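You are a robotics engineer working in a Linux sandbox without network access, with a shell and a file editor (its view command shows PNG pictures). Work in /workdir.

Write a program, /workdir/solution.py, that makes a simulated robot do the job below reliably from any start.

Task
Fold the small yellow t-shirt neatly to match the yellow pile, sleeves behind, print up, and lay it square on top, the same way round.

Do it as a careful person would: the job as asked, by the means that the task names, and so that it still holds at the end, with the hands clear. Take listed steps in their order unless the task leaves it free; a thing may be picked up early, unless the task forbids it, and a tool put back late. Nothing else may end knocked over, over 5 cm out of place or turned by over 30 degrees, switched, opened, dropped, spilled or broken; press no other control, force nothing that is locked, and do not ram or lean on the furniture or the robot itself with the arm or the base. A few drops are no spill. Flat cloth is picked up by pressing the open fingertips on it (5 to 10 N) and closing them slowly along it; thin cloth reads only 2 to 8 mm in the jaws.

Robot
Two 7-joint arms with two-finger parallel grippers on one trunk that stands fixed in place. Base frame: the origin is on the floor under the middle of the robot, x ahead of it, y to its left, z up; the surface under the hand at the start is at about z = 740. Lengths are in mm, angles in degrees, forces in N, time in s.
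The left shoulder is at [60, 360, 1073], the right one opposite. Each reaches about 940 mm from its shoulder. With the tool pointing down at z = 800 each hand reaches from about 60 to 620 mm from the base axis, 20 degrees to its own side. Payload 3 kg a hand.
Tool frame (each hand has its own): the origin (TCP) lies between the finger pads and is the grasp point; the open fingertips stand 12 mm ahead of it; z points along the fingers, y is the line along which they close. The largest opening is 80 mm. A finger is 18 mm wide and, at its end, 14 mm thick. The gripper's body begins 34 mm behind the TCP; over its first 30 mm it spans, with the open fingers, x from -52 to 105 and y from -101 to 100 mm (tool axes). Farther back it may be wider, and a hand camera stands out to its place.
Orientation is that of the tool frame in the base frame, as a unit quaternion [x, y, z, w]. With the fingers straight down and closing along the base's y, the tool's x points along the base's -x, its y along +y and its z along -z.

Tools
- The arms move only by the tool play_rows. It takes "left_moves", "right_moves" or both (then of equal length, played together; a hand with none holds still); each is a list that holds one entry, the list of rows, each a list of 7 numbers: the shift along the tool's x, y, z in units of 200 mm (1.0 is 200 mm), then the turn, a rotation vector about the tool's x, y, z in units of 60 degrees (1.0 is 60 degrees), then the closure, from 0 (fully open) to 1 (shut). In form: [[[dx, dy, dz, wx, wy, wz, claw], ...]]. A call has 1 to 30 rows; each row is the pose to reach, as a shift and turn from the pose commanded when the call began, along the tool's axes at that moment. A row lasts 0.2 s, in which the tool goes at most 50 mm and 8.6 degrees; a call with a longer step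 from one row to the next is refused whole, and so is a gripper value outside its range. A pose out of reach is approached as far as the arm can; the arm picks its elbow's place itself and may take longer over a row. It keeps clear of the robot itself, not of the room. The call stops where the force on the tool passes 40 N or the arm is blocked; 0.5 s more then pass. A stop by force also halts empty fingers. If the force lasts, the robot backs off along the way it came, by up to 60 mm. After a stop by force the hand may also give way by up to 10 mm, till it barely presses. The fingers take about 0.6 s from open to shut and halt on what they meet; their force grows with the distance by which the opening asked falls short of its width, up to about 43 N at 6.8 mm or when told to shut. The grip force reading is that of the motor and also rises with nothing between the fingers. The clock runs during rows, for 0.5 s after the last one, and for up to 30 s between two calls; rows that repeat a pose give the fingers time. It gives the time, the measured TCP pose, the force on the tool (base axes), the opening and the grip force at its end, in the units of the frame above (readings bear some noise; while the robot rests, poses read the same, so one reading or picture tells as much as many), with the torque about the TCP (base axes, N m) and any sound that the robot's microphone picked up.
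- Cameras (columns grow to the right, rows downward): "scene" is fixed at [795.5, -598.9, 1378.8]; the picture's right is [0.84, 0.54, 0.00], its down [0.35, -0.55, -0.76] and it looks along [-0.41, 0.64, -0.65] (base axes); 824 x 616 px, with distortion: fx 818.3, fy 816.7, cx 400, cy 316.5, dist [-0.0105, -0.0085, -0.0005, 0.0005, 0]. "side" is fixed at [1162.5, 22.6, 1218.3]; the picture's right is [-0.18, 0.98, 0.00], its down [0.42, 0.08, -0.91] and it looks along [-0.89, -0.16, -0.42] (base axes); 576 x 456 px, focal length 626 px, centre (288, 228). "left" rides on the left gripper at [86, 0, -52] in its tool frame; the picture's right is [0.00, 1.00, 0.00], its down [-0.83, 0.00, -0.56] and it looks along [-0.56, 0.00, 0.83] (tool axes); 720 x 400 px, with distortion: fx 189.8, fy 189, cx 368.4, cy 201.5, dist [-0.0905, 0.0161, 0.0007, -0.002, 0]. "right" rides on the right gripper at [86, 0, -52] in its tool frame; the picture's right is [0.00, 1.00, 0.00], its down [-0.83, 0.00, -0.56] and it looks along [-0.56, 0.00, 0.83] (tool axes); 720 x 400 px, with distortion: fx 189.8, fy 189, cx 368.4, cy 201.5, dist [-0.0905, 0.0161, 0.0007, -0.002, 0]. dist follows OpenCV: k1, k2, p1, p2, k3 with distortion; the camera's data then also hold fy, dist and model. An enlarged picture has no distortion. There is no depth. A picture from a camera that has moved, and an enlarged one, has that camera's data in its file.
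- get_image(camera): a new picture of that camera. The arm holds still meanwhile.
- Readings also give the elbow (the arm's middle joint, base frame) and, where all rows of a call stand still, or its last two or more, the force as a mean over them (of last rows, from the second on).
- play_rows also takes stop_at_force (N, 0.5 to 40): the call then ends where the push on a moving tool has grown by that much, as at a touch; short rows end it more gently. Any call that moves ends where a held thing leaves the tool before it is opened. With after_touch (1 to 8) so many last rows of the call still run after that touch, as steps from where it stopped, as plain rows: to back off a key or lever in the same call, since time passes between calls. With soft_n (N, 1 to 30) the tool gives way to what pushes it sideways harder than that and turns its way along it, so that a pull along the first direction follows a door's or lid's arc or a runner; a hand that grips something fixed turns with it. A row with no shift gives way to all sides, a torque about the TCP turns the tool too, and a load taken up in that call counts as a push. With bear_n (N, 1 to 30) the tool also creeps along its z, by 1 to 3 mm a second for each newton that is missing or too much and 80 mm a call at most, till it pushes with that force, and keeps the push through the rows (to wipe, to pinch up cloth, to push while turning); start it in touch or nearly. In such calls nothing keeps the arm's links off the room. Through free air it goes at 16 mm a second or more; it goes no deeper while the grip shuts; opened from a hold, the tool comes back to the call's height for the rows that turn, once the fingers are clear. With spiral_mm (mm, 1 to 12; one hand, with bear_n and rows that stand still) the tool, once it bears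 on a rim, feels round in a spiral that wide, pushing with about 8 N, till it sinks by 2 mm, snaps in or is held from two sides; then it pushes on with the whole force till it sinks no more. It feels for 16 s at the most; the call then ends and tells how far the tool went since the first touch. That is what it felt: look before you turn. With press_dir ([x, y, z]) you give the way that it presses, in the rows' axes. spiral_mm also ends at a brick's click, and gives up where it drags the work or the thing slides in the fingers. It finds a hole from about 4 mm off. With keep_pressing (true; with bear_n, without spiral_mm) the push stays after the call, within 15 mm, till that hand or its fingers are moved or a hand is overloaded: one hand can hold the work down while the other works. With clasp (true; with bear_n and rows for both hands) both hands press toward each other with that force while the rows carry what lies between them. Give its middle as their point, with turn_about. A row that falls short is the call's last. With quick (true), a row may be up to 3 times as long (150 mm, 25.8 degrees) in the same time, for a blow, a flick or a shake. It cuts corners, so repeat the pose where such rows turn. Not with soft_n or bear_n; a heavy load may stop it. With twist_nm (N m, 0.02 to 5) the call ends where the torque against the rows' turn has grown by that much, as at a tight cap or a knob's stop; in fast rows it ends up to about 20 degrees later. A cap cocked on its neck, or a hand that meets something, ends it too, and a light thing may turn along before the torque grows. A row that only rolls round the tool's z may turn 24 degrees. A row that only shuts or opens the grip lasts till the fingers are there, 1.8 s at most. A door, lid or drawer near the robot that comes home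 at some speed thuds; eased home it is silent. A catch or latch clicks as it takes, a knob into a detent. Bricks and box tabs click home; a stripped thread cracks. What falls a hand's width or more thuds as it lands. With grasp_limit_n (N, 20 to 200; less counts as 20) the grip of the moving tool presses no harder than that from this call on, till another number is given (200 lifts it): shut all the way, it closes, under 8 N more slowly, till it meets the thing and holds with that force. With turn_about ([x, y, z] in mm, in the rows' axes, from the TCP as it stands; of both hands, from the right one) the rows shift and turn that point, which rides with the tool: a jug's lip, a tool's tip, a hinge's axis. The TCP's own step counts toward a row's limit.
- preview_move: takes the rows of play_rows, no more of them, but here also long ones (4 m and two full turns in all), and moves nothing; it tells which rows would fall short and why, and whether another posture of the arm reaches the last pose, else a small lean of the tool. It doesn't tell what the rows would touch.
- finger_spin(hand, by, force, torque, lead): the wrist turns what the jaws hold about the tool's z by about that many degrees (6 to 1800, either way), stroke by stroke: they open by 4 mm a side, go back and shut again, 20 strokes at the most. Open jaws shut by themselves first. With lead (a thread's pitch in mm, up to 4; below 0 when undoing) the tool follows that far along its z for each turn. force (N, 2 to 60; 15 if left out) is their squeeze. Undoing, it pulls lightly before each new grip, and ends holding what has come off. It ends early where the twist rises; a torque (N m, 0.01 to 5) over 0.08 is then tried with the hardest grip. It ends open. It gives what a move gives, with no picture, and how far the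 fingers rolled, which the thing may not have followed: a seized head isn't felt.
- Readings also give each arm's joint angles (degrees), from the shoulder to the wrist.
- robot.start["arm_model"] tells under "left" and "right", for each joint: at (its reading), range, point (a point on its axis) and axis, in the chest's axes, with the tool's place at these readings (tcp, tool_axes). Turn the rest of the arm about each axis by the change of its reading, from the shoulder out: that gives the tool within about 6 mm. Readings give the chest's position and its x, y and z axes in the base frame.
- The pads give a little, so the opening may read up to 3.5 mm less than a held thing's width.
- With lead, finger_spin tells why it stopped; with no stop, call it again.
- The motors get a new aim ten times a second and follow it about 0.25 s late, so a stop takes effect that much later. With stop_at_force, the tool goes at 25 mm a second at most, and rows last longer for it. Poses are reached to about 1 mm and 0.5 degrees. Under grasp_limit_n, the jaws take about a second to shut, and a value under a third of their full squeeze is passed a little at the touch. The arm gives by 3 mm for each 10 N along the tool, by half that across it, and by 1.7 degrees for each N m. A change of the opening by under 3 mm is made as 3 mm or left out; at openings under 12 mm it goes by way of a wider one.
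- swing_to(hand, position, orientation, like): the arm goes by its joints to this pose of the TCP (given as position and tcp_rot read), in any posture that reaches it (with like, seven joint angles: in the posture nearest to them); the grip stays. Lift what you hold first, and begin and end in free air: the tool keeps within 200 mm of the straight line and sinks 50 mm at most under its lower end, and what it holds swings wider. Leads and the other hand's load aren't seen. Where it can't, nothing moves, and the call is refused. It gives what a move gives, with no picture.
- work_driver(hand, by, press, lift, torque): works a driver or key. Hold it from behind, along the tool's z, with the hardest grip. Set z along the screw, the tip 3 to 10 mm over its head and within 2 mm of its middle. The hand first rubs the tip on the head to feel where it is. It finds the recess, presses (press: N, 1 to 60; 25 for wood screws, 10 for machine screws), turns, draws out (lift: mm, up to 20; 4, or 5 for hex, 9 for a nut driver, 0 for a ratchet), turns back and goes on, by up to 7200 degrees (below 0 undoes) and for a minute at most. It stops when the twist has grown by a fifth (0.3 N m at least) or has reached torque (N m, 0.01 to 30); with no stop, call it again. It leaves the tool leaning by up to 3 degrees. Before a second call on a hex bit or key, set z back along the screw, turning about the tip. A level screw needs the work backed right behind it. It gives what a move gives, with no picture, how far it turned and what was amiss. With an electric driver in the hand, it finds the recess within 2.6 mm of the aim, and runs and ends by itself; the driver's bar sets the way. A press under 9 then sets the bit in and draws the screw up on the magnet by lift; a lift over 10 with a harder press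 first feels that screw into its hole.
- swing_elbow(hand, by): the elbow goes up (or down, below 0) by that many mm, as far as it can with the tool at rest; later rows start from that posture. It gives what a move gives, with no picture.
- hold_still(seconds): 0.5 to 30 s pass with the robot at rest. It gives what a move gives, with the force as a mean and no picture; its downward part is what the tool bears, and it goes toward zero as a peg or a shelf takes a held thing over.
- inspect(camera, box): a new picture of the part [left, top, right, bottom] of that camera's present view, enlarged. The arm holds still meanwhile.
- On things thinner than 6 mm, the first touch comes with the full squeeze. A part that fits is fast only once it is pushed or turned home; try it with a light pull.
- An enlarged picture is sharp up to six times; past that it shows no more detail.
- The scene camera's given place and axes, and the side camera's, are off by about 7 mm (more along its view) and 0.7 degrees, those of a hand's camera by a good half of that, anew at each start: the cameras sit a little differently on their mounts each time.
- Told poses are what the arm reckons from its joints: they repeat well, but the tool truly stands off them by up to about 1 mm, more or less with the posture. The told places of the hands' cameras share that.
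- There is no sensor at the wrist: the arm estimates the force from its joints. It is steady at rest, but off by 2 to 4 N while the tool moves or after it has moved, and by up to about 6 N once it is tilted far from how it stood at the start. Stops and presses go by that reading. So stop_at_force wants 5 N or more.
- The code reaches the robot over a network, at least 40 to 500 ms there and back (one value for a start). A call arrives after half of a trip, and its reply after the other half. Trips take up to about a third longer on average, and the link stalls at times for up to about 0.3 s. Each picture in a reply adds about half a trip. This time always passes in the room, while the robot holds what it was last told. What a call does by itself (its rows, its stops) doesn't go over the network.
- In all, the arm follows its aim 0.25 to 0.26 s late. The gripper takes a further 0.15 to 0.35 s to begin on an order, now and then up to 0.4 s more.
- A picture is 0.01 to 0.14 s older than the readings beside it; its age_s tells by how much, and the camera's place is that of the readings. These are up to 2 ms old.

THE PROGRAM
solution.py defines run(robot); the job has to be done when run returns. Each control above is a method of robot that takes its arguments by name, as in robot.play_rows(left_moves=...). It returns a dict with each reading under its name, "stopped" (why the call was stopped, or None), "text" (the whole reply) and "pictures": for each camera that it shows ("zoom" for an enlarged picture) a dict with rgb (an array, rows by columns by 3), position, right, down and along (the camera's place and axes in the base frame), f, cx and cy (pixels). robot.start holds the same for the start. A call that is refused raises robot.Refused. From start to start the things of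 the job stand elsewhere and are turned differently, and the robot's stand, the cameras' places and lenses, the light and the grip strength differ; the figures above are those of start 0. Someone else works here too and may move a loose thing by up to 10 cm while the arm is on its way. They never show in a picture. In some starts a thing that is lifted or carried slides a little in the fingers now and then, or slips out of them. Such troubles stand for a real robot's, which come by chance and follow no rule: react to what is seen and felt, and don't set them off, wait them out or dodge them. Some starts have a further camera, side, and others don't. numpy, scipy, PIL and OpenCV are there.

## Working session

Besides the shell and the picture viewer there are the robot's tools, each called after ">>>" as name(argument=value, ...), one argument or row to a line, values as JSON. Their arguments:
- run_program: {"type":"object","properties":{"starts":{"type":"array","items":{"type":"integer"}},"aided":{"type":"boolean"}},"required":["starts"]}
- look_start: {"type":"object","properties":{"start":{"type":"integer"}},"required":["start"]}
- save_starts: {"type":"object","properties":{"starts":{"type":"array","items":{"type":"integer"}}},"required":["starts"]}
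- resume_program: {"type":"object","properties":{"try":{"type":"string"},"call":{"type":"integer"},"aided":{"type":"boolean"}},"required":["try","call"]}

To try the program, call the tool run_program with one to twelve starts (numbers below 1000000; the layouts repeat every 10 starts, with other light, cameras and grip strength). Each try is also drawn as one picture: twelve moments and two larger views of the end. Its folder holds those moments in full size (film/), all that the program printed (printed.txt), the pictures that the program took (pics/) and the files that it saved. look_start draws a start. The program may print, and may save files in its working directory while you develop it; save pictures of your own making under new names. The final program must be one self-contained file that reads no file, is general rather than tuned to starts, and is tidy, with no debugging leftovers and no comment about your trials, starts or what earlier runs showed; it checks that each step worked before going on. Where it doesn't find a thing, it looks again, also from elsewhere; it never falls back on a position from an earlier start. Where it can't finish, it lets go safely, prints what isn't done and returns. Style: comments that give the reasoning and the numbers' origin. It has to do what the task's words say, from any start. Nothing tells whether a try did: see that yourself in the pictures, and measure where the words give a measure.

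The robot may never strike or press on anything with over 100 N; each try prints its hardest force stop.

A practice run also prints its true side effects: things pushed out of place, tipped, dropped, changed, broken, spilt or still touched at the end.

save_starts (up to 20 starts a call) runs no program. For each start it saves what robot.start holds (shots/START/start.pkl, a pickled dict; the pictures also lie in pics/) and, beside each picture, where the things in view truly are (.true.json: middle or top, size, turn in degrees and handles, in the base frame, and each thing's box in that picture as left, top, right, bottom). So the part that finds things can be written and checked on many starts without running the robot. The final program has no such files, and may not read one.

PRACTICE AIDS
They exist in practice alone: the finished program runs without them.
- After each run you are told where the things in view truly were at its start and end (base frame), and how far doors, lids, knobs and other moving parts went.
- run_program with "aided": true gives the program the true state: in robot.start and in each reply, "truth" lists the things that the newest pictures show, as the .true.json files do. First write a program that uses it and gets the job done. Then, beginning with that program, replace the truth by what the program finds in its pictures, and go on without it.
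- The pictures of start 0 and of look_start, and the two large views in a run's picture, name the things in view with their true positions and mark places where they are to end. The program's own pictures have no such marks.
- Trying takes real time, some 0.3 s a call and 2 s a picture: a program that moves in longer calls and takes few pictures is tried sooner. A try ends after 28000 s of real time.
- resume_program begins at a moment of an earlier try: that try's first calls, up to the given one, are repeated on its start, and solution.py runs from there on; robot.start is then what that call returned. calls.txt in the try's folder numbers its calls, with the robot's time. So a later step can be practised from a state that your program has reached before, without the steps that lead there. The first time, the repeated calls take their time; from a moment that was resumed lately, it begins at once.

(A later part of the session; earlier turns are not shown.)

```bash
cd /workdir; ls; ls dev; wc dev/main.py; sed -n 1,330p dev/main.py
```

```text
dev
pics
runs
shots
solution.py
start0
w
armfit.py
armfit2.py
armfit3.py
base0.py
costs.py
e1.py
e2.py
e3.py
e4.py
e5.py
e6.py
e7.py
ed.py
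lib1.py
lib2.py
lib3.py
main.py
main_v1.py
main_v2.py
main_v3.py
main_v4.py
mkset.py
mock.py
mockall.sh
mont.py
pairs.py
pick.py
pinches.py
red.py
t1.py
t_sides.py
tcrease.py
tdec.py
theight.py
tmoved.py
tside.py
vis.py
 1421  9934 79649 dev/main.py
"""Fold the yellow t-shirt like those on the yellow pile and lay it on top of them.

1. Open it out.  What hangs lowest from any grip is a corner, so a few regrasps end with
   two opposite corners in the hands.  Laid down by these, the shirt shows a whole side.
2. Fold the sides.  Hung by that side's sleeve and hem corner it unfurls.  It is laid on its
   print and the held side is turned in.  Taken by this crease and turned like a page over
   the other side, it becomes a strip with the print up and both sleeves behind.
3. Fold it in half.  Picked up across its middle and trailed onto the pile, the hem half
   ends under the collar half.
Each step ends with a look, and what is seen decides the next one.

Places on the table are complex numbers x + iy, directions are complex numbers of length 1,
and heights count from the table top.  Lengths are in mm, angles in degrees.
"""
from collections import namedtuple

import cv2
import numpy as np
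from scipy import ndimage
from scipy.optimize import least_squares
from scipy.spatial.transform import Rotation
import os, re, time  #D
np.set_printoptions(precision=1, suppress=True, linewidth=220)  #D
_LOG = open('log.txt', 'w'); _N = [0]  #D
START = int((re.findall(r'start(\d+)', os.getcwd()) or [0])[-1])  #D
def log(*a): print(*[np.round(v, 2) if isinstance(v, (float, complex)) else v for v in a], file=_LOG, flush=True)  #D
def save(name, rgb): _N[0] += 1; cv2.imwrite('v%02d_%s.jpg' % (_N[0], name), np.ascontiguousarray(rgb[..., ::-1]))  #D

# The robot, from its description.
HANDS = ('left', 'right')
OTHER = {'left': 'right', 'right': 'left'}
SIDE = {'left': 1, 'right': -1}
SHOULDER = {'left': 60 + 360j, 'right': 60 - 360j}
TABLE = 740.0
SHOULDER_HEIGHT = 1073.0 - TABLE
CAMERA_AT = np.array([86.0, 0.0, -52.0])
CAMERA_AXES = np.array([[0, 1, 0], [-0.826, 0, -0.563], [-0.563, 0, 0.826]])
# Distance from shoulder to wrist within which the elbow keeps off the ends of its range.
STRETCH = (225, 707)
# Turn of the hand against the arm's direction that the last joint allows, less 15 degrees.
YAW_RANGE = {'left': (-194, 104), 'right': (-104, 194)}

# The shirt's measures as u + iv: u runs from the back of the neck to the hem, v across.
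COLLAR, SHOULDER_SEAM = -13 + 49j, 20 + 135j
SLEEVE_TIP, CUFF_END, ARMPIT, HEM_CORNER = 90 + 245j, 163 + 192j, 150 + 152j, 402 + 150j
BAND = 122                     # u of the middle of the print's red line
# Where the lengthwise folds lie, at the u where they are held.  The strip spreads by about 20
# on its way to the pile, most at the hem, so it is made that much narrower than the pile.
CREASES = np.array([50 + 85j, 382 + 78j])
# Where the cloth leaves fingers that hold a side, or the hem: 20 in from each corner, and what the pinch takes up.
SIDE_GRIPS = np.array([SLEEVE_TIP - 8 - 29j, HEM_CORNER - 29 - 36j])
HEM_GRIPS = np.array([HEM_CORNER, np.conj(HEM_CORNER)]) - 30 - np.array([16j, -16j])
WAIST = 208                    # u of the cross fold: the pile's length, less the collar's points
# A folded shirt of the pile, about its middle: its red line, its size and its thickness.
PILE_BAND, PILE_LENGTH, PILE_WIDTH, LAYER = 27, 222, 183, 21

APART = 16                     # lean by which two hands make room for each other's wrists
FEASIBLE = 7                   # a plan that costs more breaks a limit of the arms or the table
TIME_LIMIT = 1500              # s; no new attempt is begun after this
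TIME_LIMIT = 380  #D


SHAKE = False  #D


class Mishap(Exception):
    """A step didn't work out; the shirt is opened out anew."""


# ---------------------------------------------------------------------------- geometry

def cis(angle):
    return np.exp(1j * np.radians(angle))


def deg(z):
    return np.angle(z, deg=True)


def unit(z):
    return z / (np.abs(z) + 1e-9)


def dot(a, b):
    return (a * np.conj(b)).real


def mirrored(half):
    """The closed outline of which these points are one half."""
    half = np.array(half, complex)
    return np.concatenate([half, np.conj(half[::-1])])


def along_outline(corners, step):
    return np.concatenate([np.linspace(a, b, int(abs(b - a) / step) + 1, endpoint=False)
                           for a, b in zip(corners, np.roll(corners, -1))])


def crease_at(u):
    return np.interp(u, CREASES.real, CREASES.imag)


def clipped(points, least=-np.inf, most=np.inf):
    return np.real(points) + 1j * np.clip(np.imag(points), least, most)


FLAT = mirrored([2 + 15j, COLLAR, -3 + 56j, SHOULDER_SEAM, SLEEVE_TIP, CUFF_END, ARMPIT, HEM_CORNER])
FOLDED = mirrored([-95 + 15j, -108 + 49j, -99 + 58j, -87 + 88j, 97 + 87j, 107 + 76j])


class Frame:
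    """Axes on the table: an origin and the direction of u; v is to its left, or with sign -1 its right."""

    def __init__(self, origin, axis, sign=1):
        self.origin, self.axis, self.sign = origin, axis, sign

    def __call__(self, local):
        return self.origin + self.axis * (local if self.sign > 0 else np.conj(local))

    def way(self, local):
        return self(local) - self.origin

    def local(self, place):
        local = (place - self.origin) / self.axis
        return local if self.sign > 0 else np.conj(local)


# ---------------------------------------------------------------------------- the arms

def tool_axes(yaw, lean):
    """Fingers down and turned by yaw, then pointing toward `lean` by its length in degrees.

    They close along i * cis(yaw), and the camera is on the side -cis(yaw).
    """
    tilt = Rotation.from_rotvec([lean.imag, -lean.real, 0], degrees=True)
    return (tilt * Rotation.from_euler('z', yaw, degrees=True)).as_matrix() @ np.diag([-1.0, 1, -1])


def stretch(hand, place, height, lean):
    """Distance from shoulder to wrist; the wrist is 207 behind the TCP and 88 off its axis."""
    tilt = np.radians(np.abs(lean))
    level, up = np.sin(tilt) * unit(lean), -np.cos(tilt)
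    away, rise = SHOULDER[hand] - place + 207 * level, SHOULDER_HEIGHT - height + 207 * up
    axial = dot(away, level) + rise * up
    return np.hypot(axial, np.sqrt(np.abs(away) ** 2 + rise ** 2 - axial ** 2) - 88)


def overstretch(hand, place, height, lean):
    length = stretch(hand, place, height, lean)
    return np.maximum(length - STRETCH[1], STRETCH[0] - length)


def allowed_yaw(hand, place, yaw):
    return np.clip(yaw, *(deg(place - SHOULDER[hand]) + np.array(YAW_RANGE[hand])))


# A way point of two hands that hold the cloth between them; speed is in mm a row.
Stop = namedtuple('Stop', 'places heights lean gap speed', defaults=(0, 0, 25))


def to(place=np.nan, height=np.nan, yaw=np.nan, lean=np.nan, gap=np.nan):
    """A way point of one hand; what is left out stays as it is."""
    return np.array([place, height, yaw, lean, gap], complex)


def balls(hand, place, height, lean, yaw=None):
    """An arm with its elbow up, as balls (place, height, radius) that include a margin.

    The forearm bulges to its left at the wrist.  With a yaw, the gripper's body is added.
    """
    tilt = np.radians(np.abs(lean))
    back, up = -np.sin(tilt) * unit(lean), np.cos(tilt)
    out = unit(place + 207 * back - SHOULDER[hand])
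    wrist, level = place + 207 * back - 88 * out, height + 207 * up + 88 * dot(back, out)
    forearm, rise = 0.75 * (SHOULDER[hand] - wrist), 630 - level
    parts = [(place + 110 * back, height + 110 * up, 66), (place + 237 * back, height + 237 * up, 50),
             (wrist, level, 84), (wrist + 36j * out, level, 84),
             (wrist + 36j * out + 0.3 * forearm, level + 0.3 * rise, 66), (wrist + 0.6 * forearm, level + 0.6 * rise, 60)]
    if yaw is not None:
        parts += [(place + 60 * back + cis(yaw) * side, height + 60 * up, 45) for side in (70j, -70j, -80)]
    return parts


def clearance(left, right):
    """Room between the two arms; each is given by the arguments of `balls`."""
    return np.min([np.hypot(np.abs(a - b), height_a - height_b) - radius_a - radius_b
                   for a, height_a, radius_a in balls('left', *left)
                   for b, height_b, radius_b in balls('right', *right)], axis=0)


def parked(hand):
    """Out of the other arm's way and above all that stands on the table."""
    return to(SHOULDER[hand] + 450 * cis(55 * SIDE[hand]), 330, 55 * SIDE[hand], 0)


def viewing(hand, target, height):
    """The pose that has the camera over the target, or as near to that as the arm gets."""
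    distance, outward = abs(target - SHOULDER[hand]), unit(target - SHOULDER[hand])
    radius = np.clip(distance, 300, 560)
    # The fingers hide the far rim of the picture, so its middle aims 17 degrees past the
    # target; the camera itself looks 34 degrees ahead of the fingers.
    lean = (np.degrees(np.arctan2(distance - radius, height)) - 17) * outward
    x, y, z = tool_axes(deg(outward), lean) @ CAMERA_AT
    return to(SHOULDER[hand] + radius * outward - complex(x, y), height - z, deg(outward), lean, 80)


class Arms:
    """Plays way points as rows and keeps track of the commanded poses and of what is held."""

    def __init__(self, robot):
        self.robot, self.reading = robot, robot.start
        if 't' not in self.reading: self.reading = robot.hold_still(seconds=.5)  #D
        self.pose, self.axes, self.holding = {}, {}, set()
        for hand in HANDS:
            self.pose[hand] = to(yaw=0, gap=self.reading[hand + '_width'])
            self.pose[hand][2] = deg(complex(*self.reading[hand + '_position'][:2]) - SHOULDER[hand]) + SIDE[hand] * self.reading[hand + '_joint angles'][6]  #D
            self.take_reading(hand)

    def place(self, hand):
        return self.pose[hand][0]

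    def height(self, hand):
        return self.pose[hand][1].real

    def yaw(self, hand):
        return self.pose[hand][2].real

    def has_cloth(self, hand):
        """Shut on nothing the jaws read 0, on one layer 2 mm."""
        return self.reading[hand + '_width'] > 1

    def take_stock(self):
        """After a call that broke off, go by what the jaws read."""
        self.holding = {hand for hand in HANDS if 1 < self.reading[hand + '_width'] < 25}
        for hand in HANDS:
            self.pose[hand][4] = 0 if hand in self.holding else max(40, self.reading[hand + '_width'])

    def take_reading(self, hand):
        x, y, z = self.reading[hand + '_position']
        axes = Rotation.from_quat(self.reading[hand + '_tcp_rot']).as_matrix()
        lean = unit(complex(*axes[:2, 2])) * np.degrees(np.arccos(min(1, -axes[2, 2])))
        upright = tool_axes(0, lean).T @ axes
        yaw = self.yaw(hand) + deg(complex(upright[0, 0], -upright[1, 0]) / cis(self.yaw(hand)))
        self.pose[hand] = to(complex(x, y), z - TABLE, yaw, lean, self.pose[hand][4])
        self.axes[hand] = axes

    @staticmethod
    def reachable_axes(hand, pose):
        """The pose's axes, leaning out or in by as much as it takes to reach its place."""
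        place, height, yaw, lean = pose[0], pose[1].real, pose[2].real, pose[3]
        far = stretch(hand, place, height, lean) > np.mean(STRETCH)
        leans = lean + (1 if far else -1) * unit(place - SHOULDER[hand]) * np.arange(90)
        # Near the table the hand's body, 105 from its axis, limits the lean.
        leans = leans[np.abs(leans) <= max(abs(lean), min(60, 28 + height / 4))]
        lean = leans[np.argmin(np.maximum(overstretch(hand, place, height, leans), 0))]
        return tool_axes(allowed_yaw(hand, place, yaw), lean)

    def steps(self, ways, speeds):
        """Cut the ways into steps that a row allows (50 mm and 8.6 degrees), both hands abreast."""
        pose, axes, steps = dict(self.pose), dict(self.axes), []
        for k in range(max(map(len, ways.values()))):
            start = dict(pose)
            goal = {hand: np.where(np.isnan(way[k]), pose[hand], way[k]) if k < len(way) else pose[hand]
                    for hand, way in ways.items()}
            change = np.abs([goal[hand] - pose[hand] for hand in ways])
            if change.max() < 1.2:
                continue
            count = np.ceil(max(np.hypot(change[:, 0], change[:, 1]).max() / speeds[min(k, len(speeds) - 1)],
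                                np.hypot(change[:, 2], change[:, 3]).max() / 8, 1))
            for progress in np.arange(1, count + 1) / count:
                aim = {hand: self.between(hand, start[hand], goal[hand], progress) for hand in ways}
                turn = {hand: Rotation.from_matrix(axes[hand].T @ self.reachable_axes(hand, aim[hand]))
                        for hand in ways}
                parts = int(max(max(np.degrees(turn[hand].magnitude()) / 8.4,
                                    np.linalg.norm((aim[hand] - pose[hand])[:2]) / 49.8) for hand in ways)) + 1
                for share in np.arange(1, parts + 1) / parts:
                    steps.append({hand: (pose[hand] + share * (aim[hand] - pose[hand]),
                                         axes[hand] @ Rotation.from_rotvec(share * turn[hand].as_rotvec()).as_matrix())
                                  for hand in ways})
                for hand in ways:
                    pose[hand], axes[hand] = steps[-1][hand]
        return steps

    def between(self, hand, start, goal, progress):
        """A pose on the straight line; a hand that moves alone bends it round its shoulder."""
        pose = start + progress * (goal - start)
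        if len(self.holding) < 2:
            away = np.array([start[0], goal[0], pose[0]]) - SHOULDER[hand]
            pose[0] = SHOULDER[hand] + unit(away[2]) * max(abs(away[2]), min(430, *np.abs(away[:2])))
        return pose

    def would_meet(self, steps):
        """Whether these steps leave the arms no room, and less than they have now."""
        poses = [self.pose]
        for step in steps:
            poses.append({hand: step[hand][0] if hand in step else poses[-1][hand] for hand in HANDS})
        poses = [np.array([pose[hand] for pose in poses]).T for hand in HANDS]
        room = clearance(*[(pose[0], pose[1].real, pose[3], pose[2].real) for pose in poses])
        if room.min() < 25: log('   room', room.min(), room.argmin(), len(room))  #D
        return room.min() < min(0, room[0] - 5)

    def row(self, hand, pose, axes):
        change = pose - self.pose[hand]
        shift = self.axes[hand].T @ [change[0].real, change[0].imag, change[1].real]
        turn = Rotation.from_matrix(self.axes[hand].T @ axes).as_rotvec(degrees=True)
        return [float(v) for v in (*shift / 200, *turn / 60, np.clip(1 - pose[4].real / 80, 0, 1))]

    def feel_down(self, hand, height):
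        """Sink toward a height until the fingers meet something."""
        steps = self.steps({hand: [to(height=height)]}, (6,))
        self.reading = self.robot.play_rows(
            stop_at_force=6, **{hand + '_moves': [[self.row(hand, *step[hand]) for step in steps]]})
        self.take_reading(hand)
        log('  felt', self.height(hand), self.reading['stopped'], self.reading[hand + '_wrist_force'])  #D

    def move(self, speeds=(48,), **ways):
        """Lead each hand through its way points; speeds are in mm a row, one for each leg.

        Hands that would meet on the way go one after the other, if possible in the order given.
        """
        steps = self.steps(ways, speeds)
        if steps and self.would_meet(steps):
            if len(ways) == 2 and len(self.holding) < 2:
                for order in (list(ways), list(ways)[::-1]):
                    if not self.would_meet([step for hand in order for step in self.steps({hand: ways[hand]}, speeds)]):
                        for hand in order:
                            self.move(speeds, **{hand: ways[hand]})
                        return
            raise Mishap('the arms would meet')
        for first in range(0, len(steps), 30):
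```

```bash
cd /workdir; sed -n 330,720p dev/main.py
```

```text
        for first in range(0, len(steps), 30):
            for hand in ways:
                self.raise_elbow(hand)
            chunk = steps[first:first + 30]
            self.reading = self.robot.play_rows(
                **{hand + '_moves': [[self.row(hand, *step[hand]) for step in chunk]] for hand in ways})
            for hand in ways:
                self.pose[hand], self.axes[hand] = chunk[-1][hand]
            log('  t=%.1f (%d rows)' % (self.reading['t'], len(chunk)), *[f"{h[0].upper()} {np.round(self.reading[h + '_position'])} y{self.yaw(h):.0f} w{self.reading[h + '_width']} F{np.round(self.reading[h + '_wrist_force']).astype(int).tolist()} j3 {self.reading[h + '_joint angles'][2]:.0f} e{((complex(*self.reading[h + '_elbow'][:2]) - SHOULDER[h]) / unit(self.place(h) - SHOULDER[h])).imag:.0f}" for h in ways])  #D
            self.settle(ways)

    def settle(self, hands):
        """Check that these hands are where they were sent, and still hold what they held."""
        trouble = self.reading['stopped']
        if self.reading['t'] > TIME_LIMIT + 40: raise SystemExit  #D
        for hand in hands:
            x, y, z = self.reading[hand + '_position']
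            miss = np.hypot(abs(complex(x, y) - self.place(hand)), z - TABLE - self.height(hand))
            if miss > 4: log('   MISS', hand, miss, self.pose[hand])  #D
            if miss > 4 or self.reading['stopped']:
                self.take_reading(hand)
            if miss > 25:
                trouble = trouble or f'the {hand} arm fell short'
            if self.pose[hand][4].real > 10:
                self.holding.discard(hand)
        if trouble: log('   TEXT', [l for l in self.reading['text'].split('\n') if not l.startswith(('left_', 'right_', 'chest', 't:'))])  #D
        for hand in [hand for hand in self.holding if not self.has_cloth(hand)]:
            self.holding.discard(hand)
            trouble = f'the cloth slipped out of the {hand} hand'
        if trouble:
            raise Mishap(trouble)

    def raise_elbow(self, hand):
        """Row by row an elbow wanders sideways, until the arm is in its own way."""
        elbow = complex(*self.reading[hand + '_elbow'][:2]) - SHOULDER[hand]
        wrist = self.place(hand) - 207 * complex(*self.axes[hand][:2, 2]) - SHOULDER[hand]
        if abs(dot(elbow, 1j * unit(wrist))) > 120 and self.height(hand) > 25:
            self.reading = self.robot.swing_elbow(hand=hand, by=200)
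            log('  t=%.1f ELBOW' % self.reading['t'], hand, dot(elbow, 1j * unit(wrist)), dot(complex(*self.reading[hand + '_elbow'][:2]) - SHOULDER[hand], 1j * unit(wrist)), self.reading[hand + '_position'], self.reading['stopped'])  #D

    def shake(self, way, rise=0):
        """Shake what hangs from both hands to and fro, so that loose folds fall open."""
        offsets = [0.5, -1, 1, -1, 1, -1, 0.5, 0, 0, 0]
        self.reading = self.robot.play_rows(quick=True, **{hand + '_moves': [[
            self.row(hand, self.pose[hand] + k * to(way, rise, 0, 0, 0), self.axes[hand]) for k in offsets]] for hand in HANDS})
        log('  t=%.1f shake' % self.reading['t'], self.reading['stopped'], [self.reading[h + '_width'] for h in HANDS])  #D
        self.settle(HANDS)

    def approach(self, goals, fresh=False):
        """Ways for empty hands, up and over to poses well above the table, in the order given.

        An arm whose third joint has wound up (or that has far to turn, or is wanted `fresh`) is
        swung there at once, into a plain posture.
        """
        ways = {}
        for hand, goal in goals.items():
            if fresh or abs(self.reading[hand + '_joint angles'][2]) > 42 or abs(goal[2] - self.yaw(hand)) > 125:
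                self.move(**ways, **{hand: [self.rise(hand)]})
                ways = {arrived: [to(), to()] for arrived in ways}
                self.swing(hand, np.where(np.isnan(goal), self.pose[hand], goal))
            ways[hand] = [self.rise(hand), goal]
        return ways

    def swing(self, hand, goal):
        place, bearing = goal[0], deg(goal[0] - SHOULDER[hand])
        yaw = allowed_yaw(hand, place, goal[2].real)
        try:
            self.reading = self.robot.swing_to(
                hand=hand, position=[place.real, place.imag, TABLE + goal[1].real],
                orientation=Rotation.from_matrix(self.reachable_axes(hand, goal)).as_quat().tolist(),
                like=[-SIDE[hand] * bearing, 0, 0, 125, 0, 55, SIDE[hand] * (yaw - bearing)])
        except self.robot.Refused as refusal:
            log('  SWING REFUSED', refusal)  #D
            return
        self.pose[hand][2] = yaw
        self.take_reading(hand)
        log('  t=%.1f swing' % self.reading['t'], hand, self.reading[hand + '_position'], self.reading[hand + '_joint angles'], self.reading['stopped'])  #D
        if self.reading['stopped']:
            raise Mishap(self.reading['stopped'])

    def carry(self, stops, apart=0, loose=0):
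        """Move both hands with the cloth between them; they turn with the line that joins them.

        Stops have the left hand first.  `apart` leans the wrists away from each other.  The way
        through the first `loose` stops may bend to give the arms room.
        """
        places = np.array([self.place(hand) for hand in HANDS])
        heights, yaws = np.array([self.pose[hand][1:3].real for hand in HANDS]).T
        middle, half = places.mean(), (places[0] - places[1]) / 2
        ticks, outward = 20 * np.arange(-7, 8), np.array([1, -1])
        shifts, ways, legs = (ticks[:, None] + 1j * ticks).ravel(), {hand: [] for hand in HANDS}, []
        for k, ((left, right), new_heights, lean, gap, speed) in enumerate(stops):
            ratio = (left - right) / 2 / half
            # Short chords, so that the span hardly changes while the pair turns.
            count = int(max(abs(deg(ratio)) / 20, abs((left + right) / 2 - middle) / 140 if k <= loose else 0)) + 1
            for remaining in range(count, 0, -1):
                middle += ((left + right) / 2 - middle) / remaining
                heights = heights + (new_heights - heights) / remaining
                half, yaws = half * ratio ** (1 / count), yaws + deg(ratio) / count
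                places, leans = middle + outward * half, lean - apart * outward * unit(half)
                if k < loose or (k == loose > 0 and remaining > 1):
                    cost = aloft_cost(places[:, None] + shifts, heights, leans) + np.abs(shifts) / 40
                    places = places + shifts[cost.argmin()]
                legs.append(speed)
                for hand, *pose in zip(HANDS, places, heights, yaws, leans):
                    ways[hand].append(to(*pose, gap))
        self.move(legs, **ways)

    def pinch(self, stances, gap, floor=0, fresh=False):
        """Press the open fingertips on the cloth with about 7 N, shut them and lift a little.

        A stance is (place, yaw, lean).  A floor above the table's is felt for.
        """
        for _ in range(2):
            # The fingertips stand 12 ahead of the TCP and are 18 wide.
            touch = {hand: floor + 1 + 12 * cis(abs(lean)).real + 9 * cis(abs(lean)).imag
                     for hand, (_, _, lean) in stances.items()}
            # The hand that is over the table goes first and so makes room for the other.
            goals = {hand: to(stances[hand][0], 150, *stances[hand][1:], gap) if hand in stances else parked(hand)
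                     for hand in sorted(HANDS, key=lambda h: (h in stances, SIDE[h] * self.place(h).imag))
                     if hand not in self.holding}
            ways = self.approach(goals, fresh)
            if floor > LAYER:
                self.move(**ways)
                for hand in stances:
                    self.feel_down(hand, touch[hand])
            else:
                for hand in stances:
                    ways[hand] += [to(height=touch[hand] + above) for above in (44, 8, 0)]
                # At 12 mm a row an unseen thing under the fingers is met with less than 100 N.
                self.move((48, 48, 40, 12, 8), **ways)
            # The arm gives by 0.3 mm for each N.
            level = {hand: self.height(hand) + np.clip(0.3 * (self.reading[hand + '_wrist_force'][2] - 6), -1.3, 8)
                     for hand in stances}
            try:
                self.move(**{hand: [to(height=level[hand]), to(gap=0)] for hand in stances})
            except Mishap:
                # Cloth that bunches under a fingertip needs more room.
                log('WEDGED')  #D
                self.move((1.5,), **{hand: [to(height=self.height(hand) + 3)] for hand in stances})
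            self.move((16,), **{hand: [to(height=level[hand] + 15)] for hand in stances})
            self.holding |= {hand for hand in stances if self.has_cloth(hand)}
            stances = {hand: stance for hand, stance in stances.items() if hand not in self.holding}
            if not stances:
                return
            log('EMPTY', stances)  #D
        raise Mishap('the fingers closed on nothing')

    def rise(self, hand):
        """Way point that clears the things on the table before the hand travels."""
        return to(height=max(self.height(hand), 150))

    def release(self, hand):
        self.move(**{hand: [to(height=min(self.height(hand), 90)), to(gap=70), to(height=150)]})

    def picture(self, hand, places, height):
        """An enlarged picture of these places; the box comes from the camera's stated lens."""
        away = np.asarray(places) - self.place(hand)
        rays = np.column_stack([away.real, away.imag, np.full(len(away), height - self.height(hand))])
        rays = (rays @ self.axes[hand] - CAMERA_AT) @ CAMERA_AXES.T
        rays = rays[:, :2] / np.maximum(rays[:, 2:], 30)
        r2 = np.minimum((rays ** 2).sum(1, keepdims=True), 6)
        pixels = [368, 201] + 190 * rays * (1 - 0.09 * r2 + 0.016 * r2 ** 2)
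        box = [*np.clip(pixels.min(0), 0, [680, 360]), *np.clip(pixels.max(0), 40, [720, 400])]
        reply = self.robot.inspect(camera=hand, box=[int(v) for v in box])
        self.truth = ([t for t in reply.get('truth') or [] if 'small' in t['name']] or [None])[0]  #D
        if self.truth: log('   truth', {k: v for k, v in self.truth.items() if k in ('own_corners', 'neck', 'lies_open', 'top_z')})  #D
        return reply['pictures']['zoom']


# ---------------------------------------------------------------------------- seeing

# Two places by which to take the shirt, the frame in which it lies there (with v toward them, if
# they are on one side), and how far its outline is off that of a flat shirt.
Edge = namedtuple('Edge', 'places frame flaw')
def band_length(top, cloth, band): return np.ptp(np.percentile(band.local(top.places[(top.redness > 0.14) & cloth & (np.abs(top.places - band.origin) < 70)]).imag, [1, 99])).round()  #D


class Top:
    """A hand camera's picture laid out on a level plane, as seen from straight above."""

    def __init__(self, picture, middle, half, height=4, mm=1.5):
        self.picture, self.height, self.mm, self.corner = picture, height, mm, middle + half * (1 + 1j)
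        ticks = mm * np.arange(int(2 * half / mm))
        self.places = self.corner - ticks[:, None] - 1j * ticks
        self.camera, self.camera_height = complex(*picture['position'][:2]), picture['position'][2] - TABLE
        away = self.places - self.camera
        rays = np.dstack([away.real, away.imag, np.full(away.shape, height - self.camera_height)])
        depth = np.maximum(rays @ picture['along'], 1)
        x, y = rays @ picture['right'] / depth, rays @ picture['down'] / depth
        r2 = np.minimum(x * x + y * y, 7)
        k1, k2 = (0, 0) if picture.get('dist') is None else picture['dist'][:2]
        scale = 1 + k1 * r2 + k2 * r2 ** 2
        column = picture['cx'] + picture['f'] * x * scale - 0.5
        row = picture['cy'] + picture.get('fy', picture['f']) * y * scale - 0.5
        rows, columns = picture['rgb'].shape[:2]
        own_hand = (y > 0.58) | ((y > 0.2) & (np.abs(x) > 0.25) & (np.abs(x) < 0.45 + 1.3 * (y - 0.2)))
        self.seen = (r2 < 6) & ~own_hand & (column > 0) & (column < columns - 1) & (row > 0) & (row < rows - 1)
        rgb = cv2.remap(picture['rgb'], column.astype(np.float32), row.astype(np.float32), cv2.INTER_LINEAR)
        self.draw = rgb.copy()  #D
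        self.rgb = cv2.GaussianBlur(rgb.astype(np.float32), (0, 0), 0.8)
        # Colours as shares of the brightness, which shade leaves alone.  The shirt's yellow
        # reads about 0.28 and wood 0.13; in redness the shirt reads 0.06 and its red line 0.24.
        r, g, b = np.moveaxis(self.rgb / (self.rgb.sum(2, keepdims=True) + 20), 2, 0)
        self.redness = (r - g) * (g > b)
        self.yellow = (np.minimum(r, g) - b > 0.19) | (self.redness > 0.2)

    def index(self, places):
        offset = (self.corner - np.asarray(places)) / self.mm
        return np.array([offset.real, offset.imag])

    def read(self, field, places):
        places = np.asarray(places)
        return ndimage.map_coordinates(np.asarray(field, np.float32), self.index(places.ravel()),
                                       order=1, mode='nearest').reshape(places.shape)

    def outside(self, mask):
        """Distance from a region, below zero within it."""
        return self.mm * (ndimage.distance_transform_edt(~mask) - ndimage.distance_transform_edt(mask))

    def filled(self, corners):
        mask = np.zeros(self.places.shape, np.uint8)
        return cv2.fillPoly(mask, [self.index(corners)[::-1].T.round().astype(np.int32)], 1) > 0

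    def blobs(self, mask, least):
        """The connected parts of a region that are larger than `least` mm2, largest first."""
        labels, _ = ndimage.label(mask)
        areas = np.bincount(labels.ravel())[1:] * self.mm ** 2
        return [labels == k + 1 for k in np.argsort(-areas) if areas[k] > least]

    def cloth(self, without=False):
        """The largest piece of yellow cloth with its print, or None."""
        blobs = self.blobs(ndimage.binary_opening(self.yellow & ~np.asarray(without)), 5000)
        return ndimage.binary_fill_holes(blobs[0]) if blobs else None

    def bands(self, cloth):
        """The print's red lines, each as a frame whose v runs along the lettering."""
        frames, red = [], (self.redness > 0.14) & cloth
        for blob in self.blobs(ndimage.binary_closing(red, iterations=int(6 / self.mm) + 1), 700):
            spots = self.places[blob]
            spread = ((spots - spots.mean()) ** 2).mean()
            frames.append(Frame(spots.mean(), 1j * unit(np.sqrt(spread))))
        return frames

    def outline(self, cloth):
        """The points round a region's rim, and which of them lie on its convex hull."""
        contour = max(cv2.findContours(cloth.astype(np.uint8), cv2.RETR_EXTERNAL, cv2.CHAIN_APPROX_NONE)[0], key=len)
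        return self.places[contour[:, 0, 1], contour[:, 0, 0]], np.sort(cv2.convexHull(contour, returnPoints=False)[:, 0])

    def sides(self, cloth):
        """The sleeves that show with their shoulder and the hem corner under them, across a notch."""
        (rim, hull), sides = self.outline(cloth), []
        model = along_outline(FLAT, 10)
        model, slope = model[(model.imag > 0) & (model.real < 395)], unit(HEM_CORNER - SLEEVE_TIP)
        for first, last in zip(hull, np.roll(hull, -1)):
            bay = np.roll(rim, -first)[:(last - first) % len(rim) + 1]
            if not 190 < abs(bay[-1] - bay[0]) < 380:
                continue
            depths = dot(bay - bay[0], 1j * unit(bay[-1] - bay[0]))
            notch = bay[np.abs(depths).argmax()]
            sleeve, hem = sorted((bay[0], bay[-1]), key=lambda end: abs(end - notch))
            if np.abs(depths).max() < 20:
                continue
            line = Frame(hem, unit(hem - sleeve), -np.sign(dot(notch - hem, 1j * (hem - sleeve))))
            frame, misses = self.fit(cloth, model, Frame(line(-HEM_CORNER / slope), line.way(1 / slope), line.sign))
            sleeve, hem = (max(rim[np.abs(rim - near) < 100], key=lambda z: dot(z, frame.way(way)))
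                           for near, way in ((sleeve, -0.3 + 1j), (hem, 1 + 1j)))
            flaw = np.abs(misses).mean() + (abs(sleeve - frame(SLEEVE_TIP)) + abs(hem - frame(HEM_CORNER))) / 10
            log('   bay', np.round([sleeve, hem]), 'flaw', flaw)  #D
            sides.append(Edge(np.array([sleeve, hem]), frame, flaw))
        return sides

    def hems(self, cloth):
        """The straight edges between two corners that have the shirt's body behind them."""
        (rim, hull), found = self.outline(cloth), []
        model, reach = along_outline(FLAT, 10), int(45 / self.mm)
        bend = np.abs(deg((np.roll(rim, -reach) - rim) / (rim - np.roll(rim, reach) + 1e-9)))
        corners = rim[[k for k in np.flatnonzero((bend > 50) & (bend == ndimage.maximum_filter1d(bend, 2 * reach, mode='wrap')))
                       if np.abs(rim[hull] - rim[k]).min() < 10]]
        for ends in zip(corners, np.roll(corners, -1)):
            if abs(abs(ends[1] - ends[0]) - 2 * HEM_CORNER.imag) < 45:
                axis = 1j * unit(ends[1] - ends[0])
                axis *= np.sign(dot(axis, np.mean(ends) - self.places[cloth].mean()))
                frame, misses = self.fit(cloth, model[model.real > 280], Frame(np.mean(ends) - HEM_CORNER.real * axis, axis))
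                log('   hem', np.round(ends), 'flaw', np.abs(misses).mean())  #D
                found.append(Edge(np.array(ends), frame, np.abs(misses).mean()))
        return found

    def print_up(self, frame, cloth):
        """Whether some of the print shows where it belongs in this frame."""
        letters = self.filled(frame(mirrored([70 + 55j, 185 + 55j]))) & cloth & (~self.yellow | (self.redness > 0.14))
        return letters.sum() * self.mm ** 2 > 400

    def creases(self, cloth, hidden):
        """Where a shirt that lies print up is to be pinched for either lengthwise fold.

        Only the neck, the hem and the side by that fold have to lie flat; flaws are 1 at their limits.
        """
        found, to_hidden, outside = [], self.outside(hidden), self.outside(cloth)
        points = along_outline(FLAT, 8)
        neck, hem = (points.real < 16) & (points.imag > -60), (points.real > 400) & (points.imag > 0) & (points.imag < 120)
        seam = (points.real > 195) & (points.real < 370) & (points.imag > 0)
        for band, sign in ((band, sign) for band in self.bands(cloth)[:1] for sign in (1, -1)):
            axis = band.axis * np.sign(dot(band.axis, self.places[cloth].mean() - band.origin))
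            frame = Frame(band.origin - BAND * axis, axis, sign)
            for _ in range(2):
                shown = self.read(to_hidden, frame(points)) > 10
                frame, _ = self.fit(cloth, points[shown & (neck | hem | seam)], frame)
            misses, shift = self.read(outside, frame(points)) * shown, frame.local(band.origin) - BAND
            flaws = (np.abs(misses[neck]).mean() / 8, np.abs(misses[seam]).max() / 20, np.abs(misses[hem]).max() / 18,
                     abs(shift.real) / 18, abs(shift.imag) / 14, abs(deg((band.axis / frame.axis) ** 2)) / 2 / 10)
            # The fold at the neck goes by the print as well, and the fingers must stay on the hem.
            places = CREASES + [0.5j * shift.imag, -np.median(misses[hem])]
            log('CREASE', sign, 'shift', shift, 'flaws', np.array(flaws), 'band', band_length(self, cloth, band)); self.poly(frame(points[neck | hem | seam]), (255, 0, 255) if sign > 0 else (0, 255, 255)); [self.mark(z, (255, 0, 255) if sign > 0 else (0, 255, 255)) for z in frame(places)]; self.text('%.1f' % max(flaws), sign > 0)  #D
            found.append(Edge(frame(places), frame, max(flaws)))
        return found

    def fit(self, mask, points, guess):
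        """Lay points of an outline on a region's rim; gives their frame and how far outside each is."""
        outside = self.outside(mask).astype(np.float32)

        def frame(q):
            return Frame(complex(q[0], q[1]), cis(q[2]), guess.sign)

        def misses(q):
            return self.read(outside, frame(q)(points))

        def slopes(q):
            return np.column_stack([misses(q + step / 2) - misses(q - step / 2) for step in np.eye(3)])

        best = least_squares(misses, [guess.origin.real, guess.origin.imag, deg(guess.axis)], slopes,
                             loss='soft_l1', f_scale=4, x_scale=[4, 4, 1], max_nfev=30)
        return frame(best.x), best.fun
    def px(self, p): return tuple(int(round(v)) for v in self.index(p)[::-1])  #D
    def mark(self, p, col=(255, 0, 255), r=3): cv2.circle(self.draw, self.px(p), r, col, -1)  #D
    def poly(self, P, col=(255, 0, 255)): [cv2.line(self.draw, self.px(a), self.px(b), col, 1) for a, b in zip(P, np.roll(P, -1))]  #D
    def text(self, s, k=0): cv2.putText(self.draw, s, (4, len(self.draw) - 8 - 18 * k), 0, .55, (255, 255, 255), 2)  #D


def tip(spots, score):
    """The outermost of a cloth's spots by some score, and the direction from it into the cloth."""
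    end = spots[np.argmax(score)]
    return end, unit(spots[np.abs(spots - end) < 45].mean() - end)


def edges(local, u):
    """Where a cloth, given by its spots in a frame, ends to both sides at one u."""
    across = local.imag[np.abs(local.real - u) < 8]
    if len(across) < 20:
        raise Mishap('the shirt is not where it was laid')
    return np.percentile(across, [0.5, 99.5])


# A folded shirt in one view: by how many mm its outline is off, and where its red line shows.
Sighting = namedtuple('Sighting', 'miss frame band top')


def folded_shirt(top):
    """Find a folded shirt by its red line and its outline."""
    cloth, found = ndimage.binary_fill_holes(top.yellow), [Sighting(np.inf, None, None, top)]
    for band in top.bands(cloth):
        # The print lies toward the fold, which tells the collar's end from the other.
        for axis in (band.axis, -band.axis):
            frame, misses = top.fit(cloth, along_outline(FOLDED, 8), Frame(band.origin - PILE_BAND * axis, axis))
            found.append(Sighting(np.abs(misses).mean() + 0.2 * abs(frame(PILE_BAND) - band.origin), frame, band.origin, top))
    return min(found, key=lambda sighting: sighting.miss)


def pile_height(sightings):
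    """The whole number of layers at which views from several places agree on where the red line is."""
    def spread(height):
        return np.std([band + (top.camera - band) * (height - top.height) / (top.camera_height - top.height)
                       for _, _, band, top in sightings])
    return min(LAYER * np.arange(2, 7), key=spread)


# ---------------------------------------------------------------------------- planning

def laying(grips, far, cut=0, short=0):
    """Stops by which two hands lay down what hangs from them, sinking as fast as they travel along v.

    The grips and the v of the cloth's `far` end are given as they will lie; the lower hand arrives
    first, and waits.  Beginning late by `cut` crumples that much; `short` leaves that much in the air.
    """
    start, (low, high) = far - 30 + cut, np.sort(grips.imag)
    stops = [Stop(grips.real + 1j * start, grips.imag - far + 60, speed=48)]
    for v in np.unique(np.clip([start, low - 70, low, high - 70, high], start, high - short)):
        remaining = np.maximum(grips.imag - v, 0)
        heights = np.interp(remaining, [0, 70, high - start], [28, 65, min(high - far + 10, high - start)])
        stops.append(Stop(grips - 1j * remaining, heights, -1j * np.interp(remaining, [0, 140], [20, 0]),
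                          speed=34 if len(stops) == 2 else 25))
```

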